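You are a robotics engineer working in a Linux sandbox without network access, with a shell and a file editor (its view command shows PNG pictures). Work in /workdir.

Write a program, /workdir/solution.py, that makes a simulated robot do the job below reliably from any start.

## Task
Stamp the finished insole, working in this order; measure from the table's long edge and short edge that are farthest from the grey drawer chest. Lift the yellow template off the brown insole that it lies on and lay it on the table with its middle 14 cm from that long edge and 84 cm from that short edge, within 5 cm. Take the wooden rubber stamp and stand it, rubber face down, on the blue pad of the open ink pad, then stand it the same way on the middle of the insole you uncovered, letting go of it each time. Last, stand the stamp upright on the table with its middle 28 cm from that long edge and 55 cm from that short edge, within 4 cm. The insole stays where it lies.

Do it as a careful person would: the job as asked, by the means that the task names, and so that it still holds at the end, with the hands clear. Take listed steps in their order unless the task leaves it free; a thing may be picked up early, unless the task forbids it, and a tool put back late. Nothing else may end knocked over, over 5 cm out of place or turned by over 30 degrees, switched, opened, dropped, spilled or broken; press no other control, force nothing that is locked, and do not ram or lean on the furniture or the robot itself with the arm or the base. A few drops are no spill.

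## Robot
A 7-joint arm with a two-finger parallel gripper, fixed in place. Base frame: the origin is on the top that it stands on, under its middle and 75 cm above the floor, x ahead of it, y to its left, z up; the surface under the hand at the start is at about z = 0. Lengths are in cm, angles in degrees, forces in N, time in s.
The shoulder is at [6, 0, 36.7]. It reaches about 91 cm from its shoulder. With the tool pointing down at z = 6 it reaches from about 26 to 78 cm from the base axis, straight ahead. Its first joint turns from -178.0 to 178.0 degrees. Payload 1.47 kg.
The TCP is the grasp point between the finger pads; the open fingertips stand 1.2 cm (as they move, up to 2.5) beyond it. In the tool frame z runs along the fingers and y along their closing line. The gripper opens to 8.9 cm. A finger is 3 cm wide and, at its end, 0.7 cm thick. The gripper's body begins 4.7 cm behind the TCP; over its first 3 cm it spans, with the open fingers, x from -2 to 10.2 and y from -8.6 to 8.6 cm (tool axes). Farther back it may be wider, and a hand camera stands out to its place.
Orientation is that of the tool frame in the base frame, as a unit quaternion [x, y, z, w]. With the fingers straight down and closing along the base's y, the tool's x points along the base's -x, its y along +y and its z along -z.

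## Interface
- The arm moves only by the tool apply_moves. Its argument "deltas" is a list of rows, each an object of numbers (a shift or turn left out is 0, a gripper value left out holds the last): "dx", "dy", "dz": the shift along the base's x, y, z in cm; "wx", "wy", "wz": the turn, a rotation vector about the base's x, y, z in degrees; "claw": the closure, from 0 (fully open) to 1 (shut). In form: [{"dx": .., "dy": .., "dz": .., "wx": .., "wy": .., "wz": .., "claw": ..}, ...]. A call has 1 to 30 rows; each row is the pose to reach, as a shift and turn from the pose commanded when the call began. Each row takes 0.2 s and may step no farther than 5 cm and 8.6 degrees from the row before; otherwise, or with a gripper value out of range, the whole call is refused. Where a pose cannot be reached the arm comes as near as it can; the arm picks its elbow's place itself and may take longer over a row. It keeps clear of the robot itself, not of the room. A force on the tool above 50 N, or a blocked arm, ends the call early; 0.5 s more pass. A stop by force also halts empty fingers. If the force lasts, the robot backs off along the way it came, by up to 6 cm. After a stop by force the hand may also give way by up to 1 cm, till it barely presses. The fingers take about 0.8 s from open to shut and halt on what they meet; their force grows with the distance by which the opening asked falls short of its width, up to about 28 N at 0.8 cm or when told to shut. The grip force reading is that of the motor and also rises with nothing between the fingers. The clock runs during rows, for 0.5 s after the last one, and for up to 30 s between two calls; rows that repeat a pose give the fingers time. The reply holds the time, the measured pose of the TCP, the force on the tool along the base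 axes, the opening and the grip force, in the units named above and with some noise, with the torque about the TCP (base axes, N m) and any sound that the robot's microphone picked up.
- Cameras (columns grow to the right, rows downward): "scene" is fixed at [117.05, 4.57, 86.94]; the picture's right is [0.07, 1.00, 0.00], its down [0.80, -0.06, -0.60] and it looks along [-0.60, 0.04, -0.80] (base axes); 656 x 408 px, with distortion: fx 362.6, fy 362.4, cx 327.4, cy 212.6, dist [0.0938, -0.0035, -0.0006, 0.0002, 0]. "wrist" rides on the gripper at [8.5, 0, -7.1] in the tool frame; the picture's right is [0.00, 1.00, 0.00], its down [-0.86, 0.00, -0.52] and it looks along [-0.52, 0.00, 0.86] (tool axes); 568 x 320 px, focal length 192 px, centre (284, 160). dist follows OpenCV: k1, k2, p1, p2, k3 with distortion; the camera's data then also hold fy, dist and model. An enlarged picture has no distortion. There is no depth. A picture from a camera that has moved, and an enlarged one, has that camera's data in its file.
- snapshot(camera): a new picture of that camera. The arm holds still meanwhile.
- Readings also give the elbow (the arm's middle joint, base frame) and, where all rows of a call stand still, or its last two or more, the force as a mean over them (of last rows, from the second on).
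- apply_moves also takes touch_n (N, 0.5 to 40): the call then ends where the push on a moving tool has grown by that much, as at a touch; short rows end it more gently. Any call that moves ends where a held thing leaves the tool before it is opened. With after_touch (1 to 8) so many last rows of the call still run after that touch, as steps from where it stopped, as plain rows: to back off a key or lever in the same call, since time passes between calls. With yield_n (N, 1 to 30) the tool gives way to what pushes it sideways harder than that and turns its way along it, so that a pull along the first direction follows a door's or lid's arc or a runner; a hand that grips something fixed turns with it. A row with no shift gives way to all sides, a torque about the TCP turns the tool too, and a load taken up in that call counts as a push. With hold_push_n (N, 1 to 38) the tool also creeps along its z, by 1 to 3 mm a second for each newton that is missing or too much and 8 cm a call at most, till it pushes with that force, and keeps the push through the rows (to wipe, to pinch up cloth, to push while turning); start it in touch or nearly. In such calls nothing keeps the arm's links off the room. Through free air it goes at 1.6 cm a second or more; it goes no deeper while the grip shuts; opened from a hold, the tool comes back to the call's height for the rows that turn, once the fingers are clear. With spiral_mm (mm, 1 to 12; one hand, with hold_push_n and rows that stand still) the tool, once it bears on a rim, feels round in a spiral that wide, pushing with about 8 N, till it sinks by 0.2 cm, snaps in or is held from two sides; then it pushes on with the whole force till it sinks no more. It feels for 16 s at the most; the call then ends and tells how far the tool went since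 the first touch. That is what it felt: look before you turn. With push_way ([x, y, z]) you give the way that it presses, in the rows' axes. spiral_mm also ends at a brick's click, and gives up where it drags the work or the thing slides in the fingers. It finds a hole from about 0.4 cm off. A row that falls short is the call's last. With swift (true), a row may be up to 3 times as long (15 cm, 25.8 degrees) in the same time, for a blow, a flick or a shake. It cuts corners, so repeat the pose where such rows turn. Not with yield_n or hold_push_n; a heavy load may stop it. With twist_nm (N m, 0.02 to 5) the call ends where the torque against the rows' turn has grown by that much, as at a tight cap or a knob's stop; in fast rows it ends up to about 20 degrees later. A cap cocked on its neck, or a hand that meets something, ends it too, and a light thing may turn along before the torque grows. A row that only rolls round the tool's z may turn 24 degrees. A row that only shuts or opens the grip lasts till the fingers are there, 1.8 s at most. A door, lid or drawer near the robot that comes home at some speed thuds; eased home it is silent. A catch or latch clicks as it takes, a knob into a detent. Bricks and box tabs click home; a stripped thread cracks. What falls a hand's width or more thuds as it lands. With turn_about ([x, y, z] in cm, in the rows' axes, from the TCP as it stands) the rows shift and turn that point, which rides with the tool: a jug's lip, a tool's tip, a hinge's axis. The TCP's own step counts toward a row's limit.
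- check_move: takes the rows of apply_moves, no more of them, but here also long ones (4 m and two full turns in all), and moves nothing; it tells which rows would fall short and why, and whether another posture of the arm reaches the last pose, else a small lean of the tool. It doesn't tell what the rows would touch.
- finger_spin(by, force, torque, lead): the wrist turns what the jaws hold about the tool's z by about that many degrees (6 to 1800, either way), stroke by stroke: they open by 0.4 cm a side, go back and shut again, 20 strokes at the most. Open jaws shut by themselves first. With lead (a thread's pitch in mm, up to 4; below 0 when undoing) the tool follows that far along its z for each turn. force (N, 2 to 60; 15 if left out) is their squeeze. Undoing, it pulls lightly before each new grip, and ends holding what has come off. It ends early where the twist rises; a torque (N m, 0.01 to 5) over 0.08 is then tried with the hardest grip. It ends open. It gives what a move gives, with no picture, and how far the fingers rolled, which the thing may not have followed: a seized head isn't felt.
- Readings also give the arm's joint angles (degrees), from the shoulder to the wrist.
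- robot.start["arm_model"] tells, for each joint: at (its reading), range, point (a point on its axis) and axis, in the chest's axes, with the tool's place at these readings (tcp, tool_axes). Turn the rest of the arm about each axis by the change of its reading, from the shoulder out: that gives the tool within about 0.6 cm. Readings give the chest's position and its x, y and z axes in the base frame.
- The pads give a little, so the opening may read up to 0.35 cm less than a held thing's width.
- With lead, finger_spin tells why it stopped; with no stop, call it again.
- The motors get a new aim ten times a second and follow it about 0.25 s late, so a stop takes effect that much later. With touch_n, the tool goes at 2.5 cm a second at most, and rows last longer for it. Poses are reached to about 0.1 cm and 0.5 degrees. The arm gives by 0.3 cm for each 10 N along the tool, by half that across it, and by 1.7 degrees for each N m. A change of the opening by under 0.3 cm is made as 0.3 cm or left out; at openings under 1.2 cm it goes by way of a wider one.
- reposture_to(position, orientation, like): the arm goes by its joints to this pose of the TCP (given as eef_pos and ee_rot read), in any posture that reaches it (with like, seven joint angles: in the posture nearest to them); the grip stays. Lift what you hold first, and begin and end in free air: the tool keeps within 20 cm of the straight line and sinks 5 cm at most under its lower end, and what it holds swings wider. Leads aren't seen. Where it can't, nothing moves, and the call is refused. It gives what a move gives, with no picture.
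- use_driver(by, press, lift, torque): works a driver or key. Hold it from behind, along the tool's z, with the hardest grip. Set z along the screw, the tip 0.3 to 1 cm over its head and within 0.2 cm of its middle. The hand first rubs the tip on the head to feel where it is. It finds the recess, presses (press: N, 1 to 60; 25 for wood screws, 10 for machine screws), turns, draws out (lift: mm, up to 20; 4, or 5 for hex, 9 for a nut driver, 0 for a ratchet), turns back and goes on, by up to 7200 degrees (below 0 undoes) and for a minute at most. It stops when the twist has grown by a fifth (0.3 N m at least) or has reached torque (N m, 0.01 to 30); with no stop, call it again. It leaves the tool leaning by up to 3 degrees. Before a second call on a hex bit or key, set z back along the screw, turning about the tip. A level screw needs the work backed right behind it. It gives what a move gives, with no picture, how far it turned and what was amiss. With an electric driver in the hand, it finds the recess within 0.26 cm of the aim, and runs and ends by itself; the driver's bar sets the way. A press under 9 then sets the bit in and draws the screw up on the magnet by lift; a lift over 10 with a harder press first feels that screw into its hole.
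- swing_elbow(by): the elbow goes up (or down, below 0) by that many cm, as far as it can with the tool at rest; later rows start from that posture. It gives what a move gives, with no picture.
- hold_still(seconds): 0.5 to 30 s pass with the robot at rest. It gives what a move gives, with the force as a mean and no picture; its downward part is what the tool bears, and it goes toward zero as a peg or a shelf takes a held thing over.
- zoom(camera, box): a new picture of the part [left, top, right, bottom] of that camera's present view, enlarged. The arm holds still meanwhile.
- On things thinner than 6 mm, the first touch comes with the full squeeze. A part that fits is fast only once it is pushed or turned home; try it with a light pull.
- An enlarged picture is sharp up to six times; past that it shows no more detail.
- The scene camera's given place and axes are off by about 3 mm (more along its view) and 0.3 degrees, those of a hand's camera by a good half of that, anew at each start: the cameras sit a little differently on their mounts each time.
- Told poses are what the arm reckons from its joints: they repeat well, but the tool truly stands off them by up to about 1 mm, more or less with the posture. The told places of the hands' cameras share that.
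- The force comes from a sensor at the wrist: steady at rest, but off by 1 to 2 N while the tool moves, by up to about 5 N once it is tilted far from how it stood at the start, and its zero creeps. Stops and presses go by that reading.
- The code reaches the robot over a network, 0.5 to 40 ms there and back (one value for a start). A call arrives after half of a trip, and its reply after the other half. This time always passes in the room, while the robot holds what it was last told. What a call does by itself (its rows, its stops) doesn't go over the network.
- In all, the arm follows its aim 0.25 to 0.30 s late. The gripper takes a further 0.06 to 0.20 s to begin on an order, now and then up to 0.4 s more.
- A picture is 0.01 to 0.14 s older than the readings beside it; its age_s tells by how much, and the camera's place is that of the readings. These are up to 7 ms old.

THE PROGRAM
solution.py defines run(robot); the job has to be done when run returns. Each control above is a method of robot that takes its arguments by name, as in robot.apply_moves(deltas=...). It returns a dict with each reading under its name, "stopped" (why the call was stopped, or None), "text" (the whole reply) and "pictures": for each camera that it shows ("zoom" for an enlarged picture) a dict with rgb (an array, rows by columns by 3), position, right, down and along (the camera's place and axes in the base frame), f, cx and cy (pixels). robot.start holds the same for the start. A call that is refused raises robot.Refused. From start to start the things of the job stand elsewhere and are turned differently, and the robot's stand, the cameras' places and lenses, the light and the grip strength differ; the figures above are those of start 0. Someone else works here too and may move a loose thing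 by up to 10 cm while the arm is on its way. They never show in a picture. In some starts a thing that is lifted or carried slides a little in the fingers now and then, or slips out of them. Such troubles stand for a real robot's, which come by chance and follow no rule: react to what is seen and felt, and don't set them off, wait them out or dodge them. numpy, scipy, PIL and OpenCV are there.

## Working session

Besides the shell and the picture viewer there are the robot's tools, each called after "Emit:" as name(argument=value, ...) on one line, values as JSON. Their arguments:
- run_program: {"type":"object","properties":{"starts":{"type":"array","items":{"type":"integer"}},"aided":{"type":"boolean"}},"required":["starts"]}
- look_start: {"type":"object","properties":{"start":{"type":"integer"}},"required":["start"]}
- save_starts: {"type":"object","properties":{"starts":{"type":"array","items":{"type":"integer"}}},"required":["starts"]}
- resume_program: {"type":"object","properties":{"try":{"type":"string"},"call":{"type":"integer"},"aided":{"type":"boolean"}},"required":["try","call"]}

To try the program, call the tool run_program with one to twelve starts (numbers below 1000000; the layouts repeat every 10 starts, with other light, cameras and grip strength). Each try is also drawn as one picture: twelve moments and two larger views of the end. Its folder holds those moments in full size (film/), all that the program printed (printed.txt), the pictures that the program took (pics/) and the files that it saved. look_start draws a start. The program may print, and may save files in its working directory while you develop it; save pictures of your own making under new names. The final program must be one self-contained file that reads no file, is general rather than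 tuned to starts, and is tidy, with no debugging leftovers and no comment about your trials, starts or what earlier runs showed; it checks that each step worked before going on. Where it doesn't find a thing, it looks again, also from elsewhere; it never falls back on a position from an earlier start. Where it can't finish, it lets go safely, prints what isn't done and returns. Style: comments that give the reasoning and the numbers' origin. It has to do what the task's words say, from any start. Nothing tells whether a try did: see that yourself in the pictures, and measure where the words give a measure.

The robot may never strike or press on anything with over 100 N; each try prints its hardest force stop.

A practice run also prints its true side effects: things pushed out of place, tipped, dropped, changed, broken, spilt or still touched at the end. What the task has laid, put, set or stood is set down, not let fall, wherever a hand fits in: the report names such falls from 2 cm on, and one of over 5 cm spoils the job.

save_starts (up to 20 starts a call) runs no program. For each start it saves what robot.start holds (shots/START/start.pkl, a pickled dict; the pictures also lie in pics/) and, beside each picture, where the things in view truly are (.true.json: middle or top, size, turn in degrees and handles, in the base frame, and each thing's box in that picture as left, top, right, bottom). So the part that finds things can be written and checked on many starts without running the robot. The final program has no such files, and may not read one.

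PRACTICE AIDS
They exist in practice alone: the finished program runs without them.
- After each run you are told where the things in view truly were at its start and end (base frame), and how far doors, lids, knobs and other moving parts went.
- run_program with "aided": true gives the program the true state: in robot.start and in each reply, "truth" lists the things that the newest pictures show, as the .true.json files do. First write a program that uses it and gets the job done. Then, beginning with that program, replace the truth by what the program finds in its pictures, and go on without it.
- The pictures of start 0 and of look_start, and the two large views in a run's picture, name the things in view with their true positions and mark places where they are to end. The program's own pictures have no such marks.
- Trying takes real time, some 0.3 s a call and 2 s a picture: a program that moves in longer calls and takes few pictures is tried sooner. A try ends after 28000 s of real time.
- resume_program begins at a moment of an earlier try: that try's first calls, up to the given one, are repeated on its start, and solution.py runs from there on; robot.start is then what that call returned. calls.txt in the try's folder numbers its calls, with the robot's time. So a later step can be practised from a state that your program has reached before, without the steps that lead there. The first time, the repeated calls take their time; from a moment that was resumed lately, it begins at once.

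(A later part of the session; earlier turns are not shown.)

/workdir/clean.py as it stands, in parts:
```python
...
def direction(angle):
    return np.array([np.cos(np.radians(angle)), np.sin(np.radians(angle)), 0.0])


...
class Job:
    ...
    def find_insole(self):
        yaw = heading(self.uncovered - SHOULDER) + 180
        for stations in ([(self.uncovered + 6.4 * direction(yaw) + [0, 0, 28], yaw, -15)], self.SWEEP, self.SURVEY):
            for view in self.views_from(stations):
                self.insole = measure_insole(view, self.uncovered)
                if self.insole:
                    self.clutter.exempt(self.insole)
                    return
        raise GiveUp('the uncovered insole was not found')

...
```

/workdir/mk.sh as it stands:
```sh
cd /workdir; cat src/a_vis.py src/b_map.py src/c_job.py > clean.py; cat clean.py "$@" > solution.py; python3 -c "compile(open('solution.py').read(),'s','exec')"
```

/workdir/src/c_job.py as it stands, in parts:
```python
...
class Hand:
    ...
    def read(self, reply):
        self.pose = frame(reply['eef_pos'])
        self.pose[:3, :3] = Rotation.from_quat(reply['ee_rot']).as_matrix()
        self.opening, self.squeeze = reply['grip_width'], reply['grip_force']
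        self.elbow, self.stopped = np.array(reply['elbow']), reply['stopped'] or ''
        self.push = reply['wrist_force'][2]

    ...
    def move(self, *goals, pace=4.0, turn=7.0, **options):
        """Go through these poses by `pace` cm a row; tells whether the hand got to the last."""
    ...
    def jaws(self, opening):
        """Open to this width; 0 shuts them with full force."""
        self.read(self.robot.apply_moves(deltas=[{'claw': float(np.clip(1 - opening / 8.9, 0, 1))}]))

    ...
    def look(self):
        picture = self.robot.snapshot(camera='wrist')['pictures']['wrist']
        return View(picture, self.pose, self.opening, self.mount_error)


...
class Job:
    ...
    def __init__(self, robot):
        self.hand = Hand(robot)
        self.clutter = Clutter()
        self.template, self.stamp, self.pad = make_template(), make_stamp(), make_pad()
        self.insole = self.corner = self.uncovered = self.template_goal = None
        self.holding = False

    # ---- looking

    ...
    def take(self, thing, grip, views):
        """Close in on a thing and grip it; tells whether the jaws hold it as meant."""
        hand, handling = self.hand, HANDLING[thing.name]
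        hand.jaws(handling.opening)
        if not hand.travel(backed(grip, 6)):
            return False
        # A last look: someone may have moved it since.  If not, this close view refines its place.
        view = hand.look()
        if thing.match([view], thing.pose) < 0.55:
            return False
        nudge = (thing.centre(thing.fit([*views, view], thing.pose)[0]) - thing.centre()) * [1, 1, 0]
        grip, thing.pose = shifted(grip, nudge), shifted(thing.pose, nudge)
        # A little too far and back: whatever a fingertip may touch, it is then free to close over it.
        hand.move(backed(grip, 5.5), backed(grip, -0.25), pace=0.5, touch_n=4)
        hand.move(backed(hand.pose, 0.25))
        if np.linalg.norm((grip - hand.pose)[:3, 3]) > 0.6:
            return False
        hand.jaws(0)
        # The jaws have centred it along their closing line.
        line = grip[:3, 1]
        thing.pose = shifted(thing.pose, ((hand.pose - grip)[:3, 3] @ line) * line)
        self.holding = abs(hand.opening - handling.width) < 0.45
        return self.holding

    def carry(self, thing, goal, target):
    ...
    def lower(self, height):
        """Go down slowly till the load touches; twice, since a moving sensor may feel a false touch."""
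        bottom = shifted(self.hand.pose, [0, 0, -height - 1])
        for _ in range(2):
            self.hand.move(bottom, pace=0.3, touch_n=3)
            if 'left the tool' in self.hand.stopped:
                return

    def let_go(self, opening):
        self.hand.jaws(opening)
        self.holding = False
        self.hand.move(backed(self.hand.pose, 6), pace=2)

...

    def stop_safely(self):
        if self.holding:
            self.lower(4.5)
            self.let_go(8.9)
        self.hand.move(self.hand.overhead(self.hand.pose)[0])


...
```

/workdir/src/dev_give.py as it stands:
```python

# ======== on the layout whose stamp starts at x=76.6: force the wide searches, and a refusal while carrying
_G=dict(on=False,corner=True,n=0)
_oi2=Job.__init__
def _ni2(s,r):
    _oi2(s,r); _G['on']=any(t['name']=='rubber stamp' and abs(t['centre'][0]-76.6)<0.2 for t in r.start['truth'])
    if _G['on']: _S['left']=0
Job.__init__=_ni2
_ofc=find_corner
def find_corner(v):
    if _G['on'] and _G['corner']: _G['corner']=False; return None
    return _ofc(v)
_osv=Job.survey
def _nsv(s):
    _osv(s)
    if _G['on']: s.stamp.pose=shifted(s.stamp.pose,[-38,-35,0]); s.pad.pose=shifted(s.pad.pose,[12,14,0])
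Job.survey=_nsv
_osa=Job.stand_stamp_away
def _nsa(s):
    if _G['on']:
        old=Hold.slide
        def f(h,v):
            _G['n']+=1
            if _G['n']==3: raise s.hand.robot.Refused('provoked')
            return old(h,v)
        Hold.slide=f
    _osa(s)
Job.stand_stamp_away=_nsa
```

```bash
cd /workdir && python3 - <<'E'
p='src/c_job.py'; s=open(p).read()
def rep(a,b):
    global s
    assert s.count(a)==1,a
    s=s.replace(a,b)
rep("        self.holding = False\n\n    # ---- looking","        self.trail = []                             # the hand's poses since it took what it holds\n\n    # ---- looking")
rep("""        self.holding = abs(hand.opening - handling.width) < 0.45
        return self.holding
""","""        self.trail = [hand.pose]
        return abs(hand.opening - handling.width) < 0.45
""")
rep("""                break
            view = hand.look()
            # A firm hold""","""                break
            self.trail.append(hand.pose)
            view = hand.look()
            # A firm hold""")
rep("""        self.hand.jaws(opening)
        self.holding = False
""","""        self.hand.jaws(opening)
        self.trail = []
""")
rep('''    def stop_safely(self):
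        if self.holding:
            self.lower(4.5)
''','''    def stop_safely(self):
        """What is still held goes back the way it came: where it was taken from, it is known to stand."""
        if self.trail:
            self.hand.move(*self.trail[:0:-1], pace=1.2, turn=5)
            self.lower(4.5)
''')
open(p,'w').write(s)
E
grep -n holding src/*.py; awk 'length>115{print FILENAME": "FNR": "length}' src/a_vis.py src/b_map.py src/c_job.py; cat src/a_vis.py
```

```text
src/a_vis.py: 401: 117
src/c_job.py: 277: 116
"""Stamp the finished insole.

Everything is measured with the wrist camera.  The things of the job are found by
fitting the outline of a small solid model to their colour in the pictures.  They
are carried low and in short steps, and every step is checked by the jaws' opening
and by a picture.  Lengths are in cm, angles in degrees, forces in N.
"""
import itertools
from collections import namedtuple

import cv2
import numpy as np
from scipy import ndimage, optimize
from scipy.spatial.distance import cdist
from scipy.spatial.transform import Rotation


# The task's two places, as distances from the (short, long) edge.
TEMPLATE_PLACE = (84, 14)
STAMP_PLACE = (55, 28)

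SHOULDER = np.array([6, 0, 36.7])
WRIST = [0, 0, -24.7]   # in the tool frame, from the arm's model
INSOLE_TOP = 0.8        # the insole's thickness at its middle
TRAVEL_HEIGHT = 21      # of the empty TCP: well over the stacks of insoles, the tallest things in reach
TRIES = 12              # grips per step of the job


class GiveUp(Exception):
    """The job cannot be finished."""


# ---------------------------------------------------------------- geometry

def frame(position=(0, 0, 0), yaw=0.0, pitch=0.0, roll=0.0):
    """A pose as a 4 x 4 matrix: turned about z, then its own y, then its own x."""
    pose = np.eye(4)
    pose[:3, :3] = Rotation.from_euler('ZYX', [yaw, pitch, roll], degrees=True).as_matrix()
    pose[:3, 3] = position
    return pose


def shifted(pose, by):
    pose = pose.copy()
    pose[:3, 3] += by
    return pose


def placed(pose, points):
    return np.asarray(points) @ pose[:3, :3].T + pose[:3, 3]


def heading(vector):
    return np.degrees(np.arctan2(vector[1], vector[0]))


def direction(angle):
    return np.array([np.cos(np.radians(angle)), np.sin(np.radians(angle)), 0.0])


def wrap(angle, period=360):
    return (angle + period / 2) % period - period / 2


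def tilt(pose):
    return np.degrees(np.arccos(np.clip(pose[2, 2], -1, 1)))


def turn_between(a, b):
    """The rotation vector, in the base frame, that turns pose a into pose b."""
    return Rotation.from_matrix(b[:3, :3] @ a[:3, :3].T).as_rotvec(degrees=True)


def box(xs, ys, zs):
    return np.array(list(itertools.product(xs, ys, zs)), float)


def prism(outline, zs):
    return np.array([(x, y, z) for x, y in outline for z in zs], float)


def ramp(value, middle, half_width):
    """A soft threshold, from -1 below to +1 above."""
    return np.clip((value - middle) / half_width, -1, 1)


# ---------------------------------------------------------------- pictures

def finger_reach(opening):
    """How far the fingertips stand beyond the TCP: they swing on links as they close."""
    return np.interp(opening, [2.6, 4.5, 5.8, 7.1, 8.1, 8.9], [2.53, 2.38, 2.18, 1.87, 1.55, 1.24])


class View:
    """A wrist picture, turned into one map per colour: +1 is that colour, -1 is not, 0 is hidden."""

    def __init__(self, picture, hand, opening, mount_error):
        self.told = np.array([picture[k] for k in ('position', 'right', 'down', 'along')], float)
        self.correct(mount_error)
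        self.focal = picture['f']
        self.centre = np.array([picture['cx'], picture['cy']], float)
        self.size = np.array(picture['rgb'].shape[1::-1])

        # The bare table is grey and fills much of every picture: it gives the white balance.
        rgb = cv2.GaussianBlur(picture['rgb'].astype(np.float32), (0, 0), 0.8) + 2
        self.brightness = np.minimum(rgb.mean(2), 255).astype(np.uint8)
        high, low = rgb.max(2), rgb.min(2)
        grey = rgb[(high - low < 0.22 * high) & (low > 50) & (high < 235)]
        if len(grey) > 2000:
            rgb /= np.median(grey / grey.mean(1, keepdims=True), 0)
        r, g, b = rgb.transpose(2, 0, 1)

        # Two ratios that shade leaves alone.  Typical (yellow, red): table (0, 0), leather
        # (0.165, 0.21), wood (0.27, 0.22), template (0.46, 0.17), floor (0.09, 0.42).  Glare draws
        # a colour straight toward (0, 0).  The thresholds lie half way between neighbours.
        yellow, red = (g - b) / r, (r - g) / r
        lit = np.clip((high - 20) / 16, 0, 1)    # in the dark the ratios are mere grain
        template = np.minimum(ramp(yellow - red, 0.15, 0.06), ramp(r, 60, 15))
        not_template = -cv2.dilate(template, np.ones((5, 5), np.uint8))
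        brown = np.minimum(ramp(red, 0.1, 0.04), not_template)
        yellower = np.maximum(ramp(yellow - 0.8 * red, 0.043, 0.025), ramp(yellow, 0.215, 0.03))
        wood = np.minimum(yellower, brown) * lit
        floor = ramp(red - yellow, 0.17, 0.05) * lit
        blue = np.minimum(ramp((b - r) / b, 0.27, 0.08), ramp(b, 35, 10))
        table = np.minimum(ramp(-np.maximum(abs(red), abs(yellow)), -0.11, 0.04), ramp(g, 50, 10))

        self.maps = dict(template=template, wood=wood, floor=floor, table=table,
                         leather=np.minimum(brown, -floor),
                         blue=blue * (wood < 0))    # the stamp may hide a part of the pad
        self.clear = np.ones_like(table)
        self.hide(self.cover(self.gripper_pieces(hand, opening)) > 0)

    def hide(self, mask):
        for values in (self.clear, *self.maps.values()):
            values[mask] = 0

    def correct(self, mount_error):
        """Shift and turn the camera, in its own axes, from where it is told to be."""
        self.eye = self.told[0] + mount_error[:3] @ self.told[1:]
        self.axes = Rotation.from_rotvec(mount_error[3:], degrees=True).as_matrix().T @ self.told[1:]

    @staticmethod
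    def gripper_pieces(hand, opening):
        """The parts of the gripper that stand in the picture, a little oversize."""
        half, tip = opening / 2, finger_reach(opening)
        pieces = [box([-2, 3.7], [-4, 4], [-7, -4.75])]
        for side in (-1, 1):
            pad = box([-1.55, 1.55], [side * (half - 0.1), side * (half + 0.9)], [tip + 0.1, tip - 4.2])
            link = box([-1.4, 1.4], [side * (half + 0.2), side * (half + 1.7)], [tip - 3.6])
            knuckle = box([-1.4, 1.4], [side * (half - 0.3), side * (half + 3.8)], [tip - 8])
            pieces += [pad, np.vstack([link, knuckle])]
        return [placed(hand, piece) for piece in pieces]

    def project(self, points):
        """Picture coordinates (a pixel's middle is at +0.5); what lies behind lands far outside."""
        local = (points - self.eye) @ self.axes.T
        return local[..., :2] / np.maximum(local[..., 2:], 0.5) * self.focal + self.centre

    def on_plane(self, pixels, height):
        """Where the rays through these pixels meet a level plane."""
        pixels = np.asarray(pixels, float)
        rays = (pixels - self.centre) / self.focal @ self.axes[:2] + self.axes[2]
        return self.eye + rays * (height - self.eye[2]) / np.minimum(rays[..., 2:], -0.05)

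    def sample(self, values, points):
        """A map's values where the points appear; 0 outside the picture."""
        col, row = np.moveaxis(self.project(points) - 0.5, -1, 0)
        return ndimage.map_coordinates(values, [row, col], order=1)

    def cover(self, pieces):
        mask = np.zeros(self.size[::-1], np.uint8)
        for piece in pieces:
            fill(mask, self.project(piece), 1)
        return mask


def fill(mask, pixels, value):
    """Paint the convex hull of some picture points, placed to 1/16 pixel."""
    corners = (np.clip(pixels, -5000, 5000) * 16 - 8).astype(np.int32)
    cv2.fillConvexPoly(mask, cv2.convexHull(corners), value, shift=4)


def calibrate(views):
    """The camera's mount error: with it, each scratch on the table lands on one spot from all views."""
    sift, marks, pairs = cv2.SIFT_create(contrastThreshold=0.005), [], []
    for view in views:
        bare = cv2.erode((view.maps['table'] > 0).astype(np.uint8), np.ones((9, 9), np.uint8))
        points, traits = sift.detectAndCompute(view.brightness, bare)
        if points:
            marks.append((view, cv2.KeyPoint_convert(points) + 0.25, traits))    # SIFT counts half pixels
    for (a, in_a, traits_a), (b, in_b, traits_b) in itertools.combinations(marks, 2):
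        # Pair the marks that lie within 3 cm and are each other's best likeness.
        unlike = cdist(traits_a, traits_b) + 1000 * (cdist(a.on_plane(in_a, 0), b.on_plane(in_b, 0)) > 3)
        i, j = np.nonzero((unlike < 250) & (unlike == unlike.min(0)) & (unlike == unlike.min(1)[:, None]))
        pairs.append((a, in_a[i], b, in_b[j]))
    usual = np.array([0.2, 0.2, 0.35, 0.2, 0.2, 0.2])      # the errors that the robot's description gives

    def misfit(error, tolerance):
        for view in views:
            view.correct(error)
        gaps = (np.linalg.norm(a.on_plane(p, 0) - b.on_plane(q, 0), axis=1) for a, p, b, q in pairs)
        return sum(np.log1p((gap / tolerance) ** 2).sum() for gap in gaps) + 0.5 * ((error / usual) ** 2).sum()

    error = np.zeros(6)
    for tolerance in (0.5, 0.25, 0.12):         # false pairs count for less and less
        error = optimize.minimize(misfit, error, args=tolerance).x
    for view in views:
        view.correct(error)
    return error


# ---------------------------------------------------------------- things

# What an outline says of a pixel, as bits: the colour is welcome there (1), and is missed if absent (2).
BLANK, PRINTED, PLAIN = 0, 1, 3


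class Thing:
    """A rigid thing: convex pieces in its own frame, whose origin is the middle of its underside.

    The `solids` have the thing's colour; the `faces`, as (corners, normal, mark), are drawn over
    them when they face the camera.  `rests` lists the (pitch, roll) in which it can lie, `base` is
    the height that it is taken to rest at, and `firmness` tells how much overlap it takes to give
    up a cm of (height, tilt).
    """

    def __init__(self, name, colour, solids, firmness, faces=(), rests=((0, 0),), base=0.0):
        self.name, self.colour, self.firmness, self.rests = name, colour, firmness, rests
        self.base = self.usual_base = base
        self.parts = [(solid, None, PLAIN) for solid in solids] + list(faces)
        self.pieces = [part[0] for part in self.parts]
        self.points = np.vstack(self.pieces)
        self.cuts = np.cumsum([len(piece) for piece in self.pieces])[:-1]
        self.middle = (self.points.min(0) + self.points.max(0)) / 2
        self.radius = np.linalg.norm(self.points - self.middle, axis=1).max()
        self.pose = None

    def centre(self, pose=None):
        return placed(self.pose if pose is None else pose, self.middle)

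    def lowest(self, pose):
        return placed(pose, self.points)[:, 2].min()

    def resting(self, pose, place, height):
        """The pose, shifted so that the middle is over the place and the lowest point at the height."""
        return shifted(pose, [*(place[:2] - self.centre(pose)[:2]), height - self.lowest(pose)])

    def gap(self, a, b):
        """The farthest that any of its points lies apart between two poses."""
        return np.linalg.norm(placed(a, self.points) - placed(b, self.points), axis=1).max()

    def windows(self, views, pose, margin=2.5):
        """The views that show a fair part of the thing at this pose."""
        return [w for w in (Window(self, view, pose, margin) for view in views) if w.seen > 0.3]

    def match(self, views, pose):
        """From 0 to 1.  Of several views two must agree; in the others it may be behind something."""
        matches = sorted((w.match(pose) for w in self.windows(views, pose)), reverse=True)
        best = (matches + [0.0, 0.0])[:min(len(views), 2)]
        return np.prod(best) ** (1 / len(best))

    def fit(self, views, pose):
        """Move the model from this pose till its outline fits in all views; gives (pose, match)."""
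        windows = self.windows(views, pose)
        if not windows:
            return pose, 0.0
        pivot = self.centre(pose)

        def moved(step):
            # Turns are counted by how far they move the rim, so that all six steps are in cm.
            turn = np.eye(4)
            turn[:3, :3] = Rotation.from_rotvec(step[3:] / self.radius).as_matrix()
            trial = shifted(turn @ shifted(pose, -pivot), pivot + step[:3])
            return shifted(trial, [0, 0, self.base + step[2] - self.lowest(trial)])

        def cost(step):
            # An outline tells little of depth and tilt: these stay as guessed unless the views insist.
            doubt = np.hypot([step[2], np.hypot(step[3], step[4])], 0.2) @ self.firmness
            trial = moved(step)
            return doubt + 0.001 * step @ step - np.mean([w.gain(trial) for w in windows])

        step = np.zeros(6)
        for stride in (1.0, -0.5, 0.25):
            simplex = np.vstack([np.zeros(6), stride * np.diag([1, 1, 0.4, 0.6, 0.6, 1])])
            step = optimize.minimize(cost, step, method='Nelder-Mead', options=dict(
                initial_simplex=step + simplex, maxfev=220, xatol=0.02, fatol=1e-3)).x
        match = self.match(views, moved(step))
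        # Heights read up to 1 cm low or 0.3 cm high; within that it rests where it is taken to.
        step[2] = 0 if -1 < step[2] < 0.3 else max(step[2] + 0.3, -self.base)
        return moved(step), match

    def search(self, views, within, rivals=()):
        """Try every way of resting on every patch of the thing's colour; gives the best (pose, match)."""
        self.base, patches, fits = self.usual_base, [], list(rivals)
        for view in views:
            count, _, stats, centres = cv2.connectedComponentsWithStats(
                (view.maps[self.colour] > 0).astype(np.uint8))
            for area, pixel in zip(stats[1:count, cv2.CC_STAT_AREA], centres[1:count] + 0.5):
                place = view.on_plane(pixel, self.base + self.middle[2])
                radius = np.sqrt(area / np.pi) * ((place - view.eye) @ view.axes[2]) / view.focal
                if within(place) and 0.2 < radius / self.radius < 1.0:
                    patches.append((view, pixel))
        for rest in self.rests:
            guesses = [guess for patch in patches for guess in self.guesses(views, *patch, *rest)]
            fits += [self.fit(views, pose) for _, pose in sorted(guesses, key=lambda guess: -guess[0])[:4]]
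        # A label asks for no colour, so a lying stamp can fit an upright one's outline as well as
        # the right model does.  One that does lie fits better by about 0.3; half of that decides.
        return max(fits, key=lambda fit: fit[1] - 0.15 * (tilt(fit[0]) > 30), default=(None, 0.0))

    def guesses(self, views, view, pixel, pitch, roll):
        """The two yaws that suit a patch best, as (gain, pose)."""
        place = view.on_plane(pixel, self.base + self.middle[2])
        level = self.resting(frame(), place, self.base)
        own = Window(self, view, level, self.radius)
        windows, tried = self.windows(views, level, self.radius), []
        for yaw in range(0, 360, 15):
            pose = self.resting(frame(yaw=yaw, pitch=pitch, roll=roll), place, self.base)
            height = self.centre(pose)[2]
            pose = shifted(pose, view.on_plane(pixel, height) - view.on_plane(own.centroid(pose), height))
            tried.append((sum(w.gain(pose) for w in windows), pose))
        return sorted(tried, key=lambda guess: -guess[0])[:2]


class Window:
    """The part of a view around a thing, rescaled so that the thing is about 130 pixels long."""

    def __init__(self, thing, view, pose, margin):
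        self.thing, self.view = thing, view
        pixels = view.project(placed(pose, thing.points))
        per_cm = view.focal / max((thing.centre(pose) - view.eye) @ view.axes[2], 5)
        self.scale = 65 / (thing.radius * per_cm)
        self.corner = np.maximum(pixels.min(0) - margin * per_cm, -view.size)
        far = np.minimum(pixels.max(0) + margin * per_cm, 2 * view.size)
        size = np.clip((far - self.corner) * self.scale, 1, 600).astype(int)
        warp = np.c_[np.eye(2) * self.scale, (0.5 - self.corner) * self.scale - 0.5]
        values = cv2.warpAffine(view.maps[thing.colour], warp, tuple(size))
        self.hits, self.misses = np.maximum(values, 0), np.maximum(-values, 0)
        inside = self.draw(pose) > 0
        self.area = max(inside.sum(), 1)
        self.seen = (values[inside] != 0).sum() / self.area

    def draw(self, pose):
        pixels = (self.view.project(placed(pose, self.thing.points)) - self.corner) * self.scale
        mask = np.zeros(self.hits.shape, np.uint8)
        eye = (self.view.eye - pose[:3, 3]) @ pose[:3, :3]
        for (corners, normal, mark), piece in zip(self.thing.parts, np.split(pixels, self.thing.cuts)):
            if normal is None or (eye - corners[0]) @ normal > 0:
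                fill(mask, piece, mark)
        return mask

    def centroid(self, pose):
        moments = cv2.moments(self.draw(pose))    # printed faces weigh a third
        return np.array([moments['m10'], moments['m01']]) / max(moments['m00'], 1) / self.scale + self.corner

    def counts(self, mask):
        """The colour inside the outline, and the lack of it on the plain pieces."""
        return [cv2.sumElems(cv2.copyTo(values, part))[0]
                for values, part in ((self.hits, mask), (self.misses, mask & 2))]

    def gain(self, pose):
        hits, misses = self.counts(self.draw(pose))
        return (hits - misses) / self.area

    def match(self, pose):
        """Overlap over union of model and colour, the colour taken from a band round the model."""
        mask = self.draw(pose)
        hits, misses = self.counts(mask)
        around, _ = self.counts(cv2.dilate(mask, np.ones((25, 25), np.uint8)))
        return hits / max(around + misses, 0.15 * self.area)


class Hold:
    """Watches a held thing.  The camera rides with the hand, so its outline must stay put."""

    def __init__(self, thing, view, hand):
        self.colour, self.first = thing.colour, view
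        self.per_cm = view.focal / ((thing.centre() - view.eye) @ view.axes[2])
        outside = view.cover([placed(thing.pose, piece) for piece in thing.pieces]) == 0
        distance = ndimage.distance_transform_edt(outside) / self.per_cm
        self.outline, self.watched = distance < 0.3, distance < 1.5
        self.jaws = view.cover([placed(hand, box([-1.7, 1.7], [-2, 2], [-2.5, 0.8]))]) > 0

    def slide(self, view):
        """How far the outline has moved across the line of sight since the grip closed."""
        farthest = 0.0
        for one, other in ((self.first, view), (view, self.first)):
            there = ndimage.binary_opening((one.maps[self.colour] > 0.5) & self.watched, np.ones((5, 5)))
            # Between the jaws shade spoils the thing's colour: only bare table shows that it is gone.
            gone = np.where(self.jaws, other.maps['table'], -other.maps[self.colour])
            depth = ndimage.distance_transform_edt(ndimage.uniform_filter(gone, 3) > 0.3)
            farthest = max(farthest, depth[there].max(initial=0))
        return farthest / self.per_cm


def make_template():
    """A plate with the shape of a foot that stands on four bent lugs; x runs from toe to heel."""
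    plate = [
        [(-11.45, 0), (-11.1, 1.2), (-10.2, 2.5), (-8.2, 3.5), (-6.1, 4), (-4, 3.65), (-0.3, 2.25),
         (-0.3, -1.75), (-4, -3.35), (-6.1, -3.85), (-8.2, -3.6), (-10.2, -2.65), (-11.1, -1.55)],
        [(-0.3, 2.25), (2, 1.9), (2, -1.35), (-0.3, -1.75)],
        [(2, 1.9), (6, 2.1), (9.6, 2), (10.9, 1.5), (11.55, 0.1), (10.9, -1.35), (9.6, -1.8), (6, -1.7), (2, -1.35)]]
    lugs = [                                    # the root at the plate, and the foot
        ([(-9.1, 3.1), (-4.6, 3.6)], [(-9, 4.3), (-7, 4.85), (-5, 4.95)]),
        ([(-6, -3.6), (-1.6, -2.3)], [(-5.6, -4.95), (-4.2, -4.7), (-1.75, -3.85)]),
        ([(4.4, 2), (6.5, 2)], [(4.55, 3.75), (6.4, 3.75)]),
        ([(5.25, -1.5), (8.05, -1.7)], [(5.45, -3.25), (7.9, -3.5)])]
    return Thing('template', 'template',
                 [prism(part, (0.45, 0.7)) for part in plate]
                 + [np.vstack([prism(root, [0.7]), prism(foot, (0, 0.55))]) for root, foot in lugs],
                 firmness=(0.005, 0.0))


def make_stamp():
    """A block with a turned handle; x runs along the block, and one of its long sides bears a label."""
    circle = np.array([direction(a)[:2] for a in range(0, 360, 36)])
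    rings = [prism(circle * radius, [z]) for z, radius in
             ((2.0, 0.9), (3.2, 0.6), (4.6, 0.7), (5.9, 1.3), (6.9, 1.4), (7.7, 0.9))]
    handle = [np.vstack(rings[0:2]), np.vstack(rings[1:3]), np.vstack(rings[2:])]
    xs, ys, zs = [-3.05, 3.05], [-1.37, 1.37], [0.35, 2]      # the rubber takes the lowest 0.35 cm
    faces = [(box(xs, ys, [2]), (0, 0, 1), PLAIN), (box(xs, ys, [0]), (0, 0, -1), BLANK)]
    faces += [(box([x], ys, zs), (x, 0, 0), PLAIN) for x in xs]
    faces += [(box(xs, [y], zs), (0, y, 0), PRINTED) for y in ys]
    # Upright, on a long side, or on one end of the block with the knob on the table.
    return Thing('stamp', 'wood', handle, firmness=(0.015, 0.02), faces=faces, rests=((0, 0), (0, 90), (110, 0)))


def make_pad():
    """The blue felt alone, which lies 1.4 cm above the table in its case."""
    return Thing('ink pad', 'blue', [box([-4.8, 4.8], [-2.9, 2.9], [0])], firmness=(1, 1), base=1.4)
```

```bash
cd /workdir && cat src/b_map.py
```

```text
def measure_insole(view, near):
    """The whole, single insole nearest to a place, as a flat Thing with x along it; or None."""
    offsets = np.arange(-28, 28, 0.2)
    grid = np.stack(np.broadcast_arrays(near[0] + offsets[:, None], near[1] + offsets, INSOLE_TOP), -1)
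    labels, count = ndimage.label(
        ndimage.binary_opening(view.sample(view.maps['leather'], grid) > 0, iterations=3))
    cut_off = labels[ndimage.binary_dilation(view.sample(view.clear, grid) < 0.5, iterations=3)]
    patches = [grid[labels == k] for k in range(1, count + 1) if k not in cut_off]
    for patch in sorted(patches, key=lambda patch: np.linalg.norm(patch.mean(0) - near)):
        pose = frame(patch.mean(0), heading(np.linalg.eigh(np.cov(patch[:, :2].T))[1][:, 1]))
        local = placed(np.linalg.inv(pose), patch)
        pose = pose @ frame((local.min(0) + local.max(0)) / 2)
        local = placed(np.linalg.inv(pose), patch)[:, :2].astype(np.float32)
        length, width = np.ptp(local, axis=0)
        # An insole is about 25 by 9 cm.  One that lay under the template has its middle within 10 cm
        # of the template's, and someone may have moved either by 10 cm more.
        if 22 < length < 29 and 7.5 < width < 11 and np.linalg.norm(pose[:3, 3] - near) < 20:
            slices = [local[abs(local[:, 0] - x) < length / 16] for x in np.arange(-4, 5) * length / 9]
            insole = Thing('insole', 'leather', [prism(cv2.convexHull(part)[:, 0], [0]) for part in slices],
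                           firmness=(1, 1), base=INSOLE_TOP)
            insole.pose = pose
            return insole
    return None


# ---------------------------------------------------------------- the table

def find_corner(views):
    """The corner that the task measures from, with x out over the short edge and y over the long one.

    The grey drawer chest stands behind the robot and to its right, so the edges meant are the long
    one on the robot's left and the short one ahead.  They show as grey table beside red floor.
    """
    points = []
    for view in views:
        table, floor = (cv2.morphologyEx((view.maps[name] > 0).astype(np.uint8), cv2.MORPH_OPEN,
                                         np.ones((5, 5), np.uint8)) for name in ('table', 'floor'))
        rim = table > cv2.erode(table, np.ones((3, 3), np.uint8))
        rows, cols = np.nonzero(rim & (cv2.dilate(floor, np.ones((7, 7), np.uint8)) > 0))
        points.append(view.on_plane(np.c_[cols, rows] + 0.5, 0))
    points = np.vstack(points)

    def edge(normal):
        """The fullest line across this normal: (its points, its offset)."""
        offsets = points @ normal
        bins = np.arange(15, 150, 0.25)
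        counts = np.convolve(np.histogram(offsets, bins)[0], np.ones(3), 'same')
        return counts.max(), bins[counts.argmax()] + 0.125

    yaw = max(np.arange(-30, 30, 0.25), key=lambda a: edge(direction(a))[0] + edge(direction(a + 90))[0])
    (on_short, x), (on_long, y) = edge(direction(yaw)), edge(direction(yaw + 90))
    return frame(yaw=yaw) @ frame((x, y, 0)) if min(on_short, on_long) > 30 else None


class Clutter:
    """Where other things may stand on the table, in cells of 1 cm.

    Space counts as free once a picture has shown table, floor or a thing of the job through it.
    What is left after views from several sides holds everything else, with room to spare.
    """

    def __init__(self):
        self.cells = np.moveaxis(np.mgrid[0:110, -50:50, 0.3:19], 0, -1).astype(np.float32)
        self.looks = np.zeros(self.cells.shape[:3], int)
        self.free = np.zeros(self.cells.shape[:3], bool)
        self.height = np.zeros(self.cells.shape[:2])

    def carve(self, view):
        through = np.maximum.reduce([view.maps[k] for k in ('table', 'floor', 'template', 'wood')]) > 0
        # Closing mends the seams between these colours; opening drops their specks on the stacks.
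        through = cv2.morphologyEx(through.astype(np.uint8), cv2.MORPH_CLOSE, np.ones((3, 3), np.uint8))
        through = cv2.morphologyEx(through, cv2.MORPH_OPEN, np.ones((5, 5), np.uint8))
        state = view.sample((1.0 + through) * view.clear, self.cells)
        self.looks += state > 0.9
        self.free |= state > 1.9
        self.update()

    def exempt(self, thing):
        """Take out a thing that is known to be flat."""
        self.free[ndimage.binary_dilation(self.footprint(thing), iterations=2)] = True
        self.update()

    def update(self, beside=None):
        """Renew the heights; `beside` is a thing of the job that is to count as clutter for now."""
        # Nothing floats: a cell needs another under it, and things overhang by 45 degrees at most.
        solid = ~self.free
        for k in range(1, solid.shape[2]):
            solid[:, :, k] &= ndimage.maximum_filter(solid[:, :, k - 1], 3)
        solid &= self.looks >= 2
        self.height = (solid * (self.cells[..., 2] + 0.7)).max(2)
        if beside:
            top = placed(beside.pose, beside.points)[:, 2].max()
            self.height = np.maximum(self.height, top * self.footprint(beside))
        self.close, self.near = (ndimage.maximum_filter(self.height, size) for size in (3, 9))

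    def index(self, points):
        cells = np.rint(points[..., :2] - self.cells[0, 0, 0, :2]).astype(int)
        return tuple(np.moveaxis(np.clip(cells, 0, np.array(self.height.shape) - 1), -1, 0))

    def footprint(self, thing):
        mask = np.zeros(self.height.shape, np.uint8)
        for piece in thing.pieces:
            fill(mask, np.transpose(self.index(placed(thing.pose, piece)))[:, ::-1] + 0.5, 1)
        return mask > 0

    def risk(self, points):
        """A cost for having these points where they are: high within 1 cm of a thing, low within 4 cm."""
        at, z = self.index(points), points[:, 2]
        close, near = (np.clip(top + (top > 0) - z, 0, 3).sum() for top in (self.close[at], self.near[at]))
        return 0.5 * close + 0.1 * near + 20 * np.clip(-z, 0, 1).sum()
```

```bash
cd /workdir && python3 - <<'E'
def rep(p,a,b):
    s=open(p).read(); assert s.count(a)==1,a
    open(p,'w').write(s.replace(a,b))
rep('src/a_vis.py',"""        [(2, 1.9), (6, 2.1), (9.6, 2), (10.9, 1.5), (11.55, 0.1), (10.9, -1.35), (9.6, -1.8), (6, -1.7), (2, -1.35)]]""",
"""        [(2, 1.9), (6, 2.1), (9.6, 2), (10.9, 1.5), (11.55, 0.1),
         (10.9, -1.35), (9.6, -1.8), (6, -1.7), (2, -1.35)]]""")
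rep('src/c_job.py',"""        for stations in ([(self.uncovered + 6.4 * direction(yaw) + [0, 0, 28], yaw, -15)], self.SWEEP, self.SURVEY):
""","""        above = (self.uncovered + 6.4 * direction(yaw) + [0, 0, 28], yaw, -15)
        for stations in ([above], self.SWEEP, self.SURVEY):
""")
rep('src/b_map.py','''"""The fullest line across this normal: (its points, its offset)."""''','''"""The fullest line across this normal: (how many points it has, its offset)."""''')
E
sh mk.sh src/dev.py src/dev_inj.py src/dev_give.py && diff final_023.py clean.py
```

```text
401c401,402
<         [(2, 1.9), (6, 2.1), (9.6, 2), (10.9, 1.5), (11.55, 0.1), (10.9, -1.35), (9.6, -1.8), (6, -1.7), (2, -1.35)]]
---
>         [(2, 1.9), (6, 2.1), (9.6, 2), (10.9, 1.5), (11.55, 0.1),
>          (10.9, -1.35), (9.6, -1.8), (6, -1.7), (2, -1.35)]]
475c476
<         """The fullest line across this normal: (its points, its offset)."""
---
>         """The fullest line across this normal: (how many points it has, its offset)."""
736c737
<         self.holding = False
---
>         self.trail = []                             # the hand's poses since it took what it holds
818c819,820
<         for stations in ([(self.uncovered + 6.4 * direction(yaw) + [0, 0, 28], yaw, -15)], self.SWEEP, self.SURVEY):
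---
>         above = (self.uncovered + 6.4 * direction(yaw) + [0, 0, 28], yaw, -15)
>         for stations in ([above], self.SWEEP, self.SURVEY):
931,932c933,934
<         self.holding = abs(hand.opening - handling.width) < 0.45
<         return self.holding
---
>         self.trail = [hand.pose]
>         return abs(hand.opening - handling.width) < 0.45
969a972
>             self.trail.append(hand.pose)
1018c1021
<         self.holding = False
---
>         self.trail = []
1074c1077,1079
<         if self.holding:
---
>         """What is still held goes back the way it came: where it was taken from, it is known to stand."""
>         if self.trail:
>             self.hand.move(*self.trail[:0:-1], pace=1.2, turn=5)
```

Emit:
run_program(starts=[37], aided=true)

```text
start 37: the program ran to its end; ended at 275 s after 199 calls; force stops 0; side effects: none; picture: runs/026_start37/film.png
truly, at the start (base frame, cm): right marking template middle [42.5, 23.8, 1.0], turned -72.0 degrees; table front strip top [20.0, 21.5, 0.0], turned -180.0 degrees; rubber stamp middle [76.6, 14.4, 3.9], turned 91.0 degrees; ink pad top [49.0, -0.4, 1.4], turned -180.0 degrees; right insole middle [48.1, 19.0, 0.6], turned -90.0 degrees; table marking spot top [73.0, 10.0, 0.0], turned -180.0 degrees
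truly, at the end (base frame, cm): right marking template middle [30.8, 21.6, 0.5], turned -63.0 degrees; table front strip top [20.0, 21.5, 0.0], turned -180.0 degrees; rubber stamp middle [47.6, 19.6, 4.7], turned 88.0 degrees; ink pad top [49.0, -0.4, 1.4], turned 180.0 degrees; right insole middle [48.2, 19.1, 0.6], turned -90.0 degrees; table marking spot top [73.0, 10.0, 0.0], turned -180.0 degrees; pen middle [65.8, 27.6, 0.5], turned -153.0 degrees; ink pad middle [49.0, -4.0, 0.8], turned 180.0 degrees; marked left insole middle [30.4, -3.2, 5.5], turned 91.0 degrees; marked left insole middle [29.7, -3.9, 6.8], turned 87.0 degrees; marked left insole middle [29.4, -4.5, 7.4], turned 86.0 degrees; marked left insole middle [29.9, -4.5, 6.2], turned 87.0 degrees; marked left insole middle [30.9, -4.1, 4.3], turned 91.0 degrees; marked left insole middle [30.7, -4.6, 4.9], turned 90.0 degrees; marked left insole middle [32.4, -3.4, 1.8], turned 92.0 degrees; marked left insole middle [31.3, -5.0, 3.7], turned 93.0 degrees
truly, parts that move: tally counter count key slides from 0 (shut) to 4 (open) mm: -0 at the start, -0 to -0 on the way, -0 at the end; tally counter clear key slides from 0 (shut) to 4 (open) mm: -0 at the start, -0 to -0 on the way, -0 at the end
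Stopped: provoked.  Not done: stand the stamp on the table; see that template and stamp are still in their places
```

```bash
cd /workdir && sh mk.sh && cp solution.py final_027.py && cmp solution.py clean.py && grep -nE "open\(|pickle|truth|start [0-9]|trial[s ]|debug" solution.py; awk 'length>115' solution.py; python3 -m pyflakes solution.py 2>&1 | head; cat vf.py
```

```text
273:            trial = shifted(turn @ shifted(pose, -pivot), pivot + step[:3])
279:            trial = moved(step)
python3.13: No module named pyflakes
"""crop, for unaided runs, the high pictures in which the released stamp stands on pad / insole; cross = true target"""
import sys,glob,json,numpy as np,cv2
PAD={0:(56.6,-5.4),4:(45.8,-3.1),5:(47.1,-0.5),8:(47.8,-7.3)}
def proj(c,p):
    d=np.array(p)-c['position']; z=d@c['along']; return np.array([d@c['right']/z*c['f']+c['cx'],d@c['down']/z*c['f']+c['cy']]),z
tiles=[]
for run in sys.argv[1:]:
    s=int(run.split('start')[1]); col=[]
    for name,xy,z0 in(('pad',PAD.get(s%10,(49,-0.4)),1.4),('insole',(48.1,19),0.8)):
        best=None
        for f in sorted(glob.glob(run+'/pics/*_wrist.json')):
            c=json.load(open(f))
            if c['position'][2]<24: continue
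            im=cv2.imread(f[:-4]+'png').astype(float)+2; b,g,r=im.transpose(2,0,1); wood=((g-b)/r>0.2)&((g-b)/r-(r-g)/r<0.17)&((r-g)/r>0.1)&((g-b)/r>0.9*(r-g)/r)
            sc=0
            for dz in np.arange(2,7.5,0.5):
                (u,v),z=proj(c,[*xy,z0+dz])
                if z>0 and 20<u<548 and 20<v<300: sc+=wood[int(v)-2:int(v)+3,int(u)-2:int(u)+3].mean()
            sc+=0.002*np.linalg.norm(np.array(c['position'][:2])-xy)
            if best is None or sc>best[0]: best=(sc,f,c)
        _,f,c=best; im=cv2.imread(f[:-4]+'png'); (u,v),z=proj(c,[*xy,z0]); k=300/(2*(7 if name=='pad' else 13)*c['f']/z)
        t=cv2.warpAffine(im,np.array([[k,0,150-k*u],[0,k,150-k*v]]),(300,300),flags=cv2.INTER_CUBIC)
        cv2.drawMarker(t,(150,150),(0,255,0),cv2.MARKER_CROSS,14,1); cv2.putText(t,f'{s} {name} #{f[-14:-11]}',(4,16),0,0.5,(0,255,255),1); col.append(t)
    tiles.append(np.vstack(col))
while len(tiles)%5: tiles.append(tiles[0]*0)
cv2.imwrite('view/vf.png',np.vstack([np.hstack(tiles[i:i+5]) for i in range(0,len(tiles),5)]))
```

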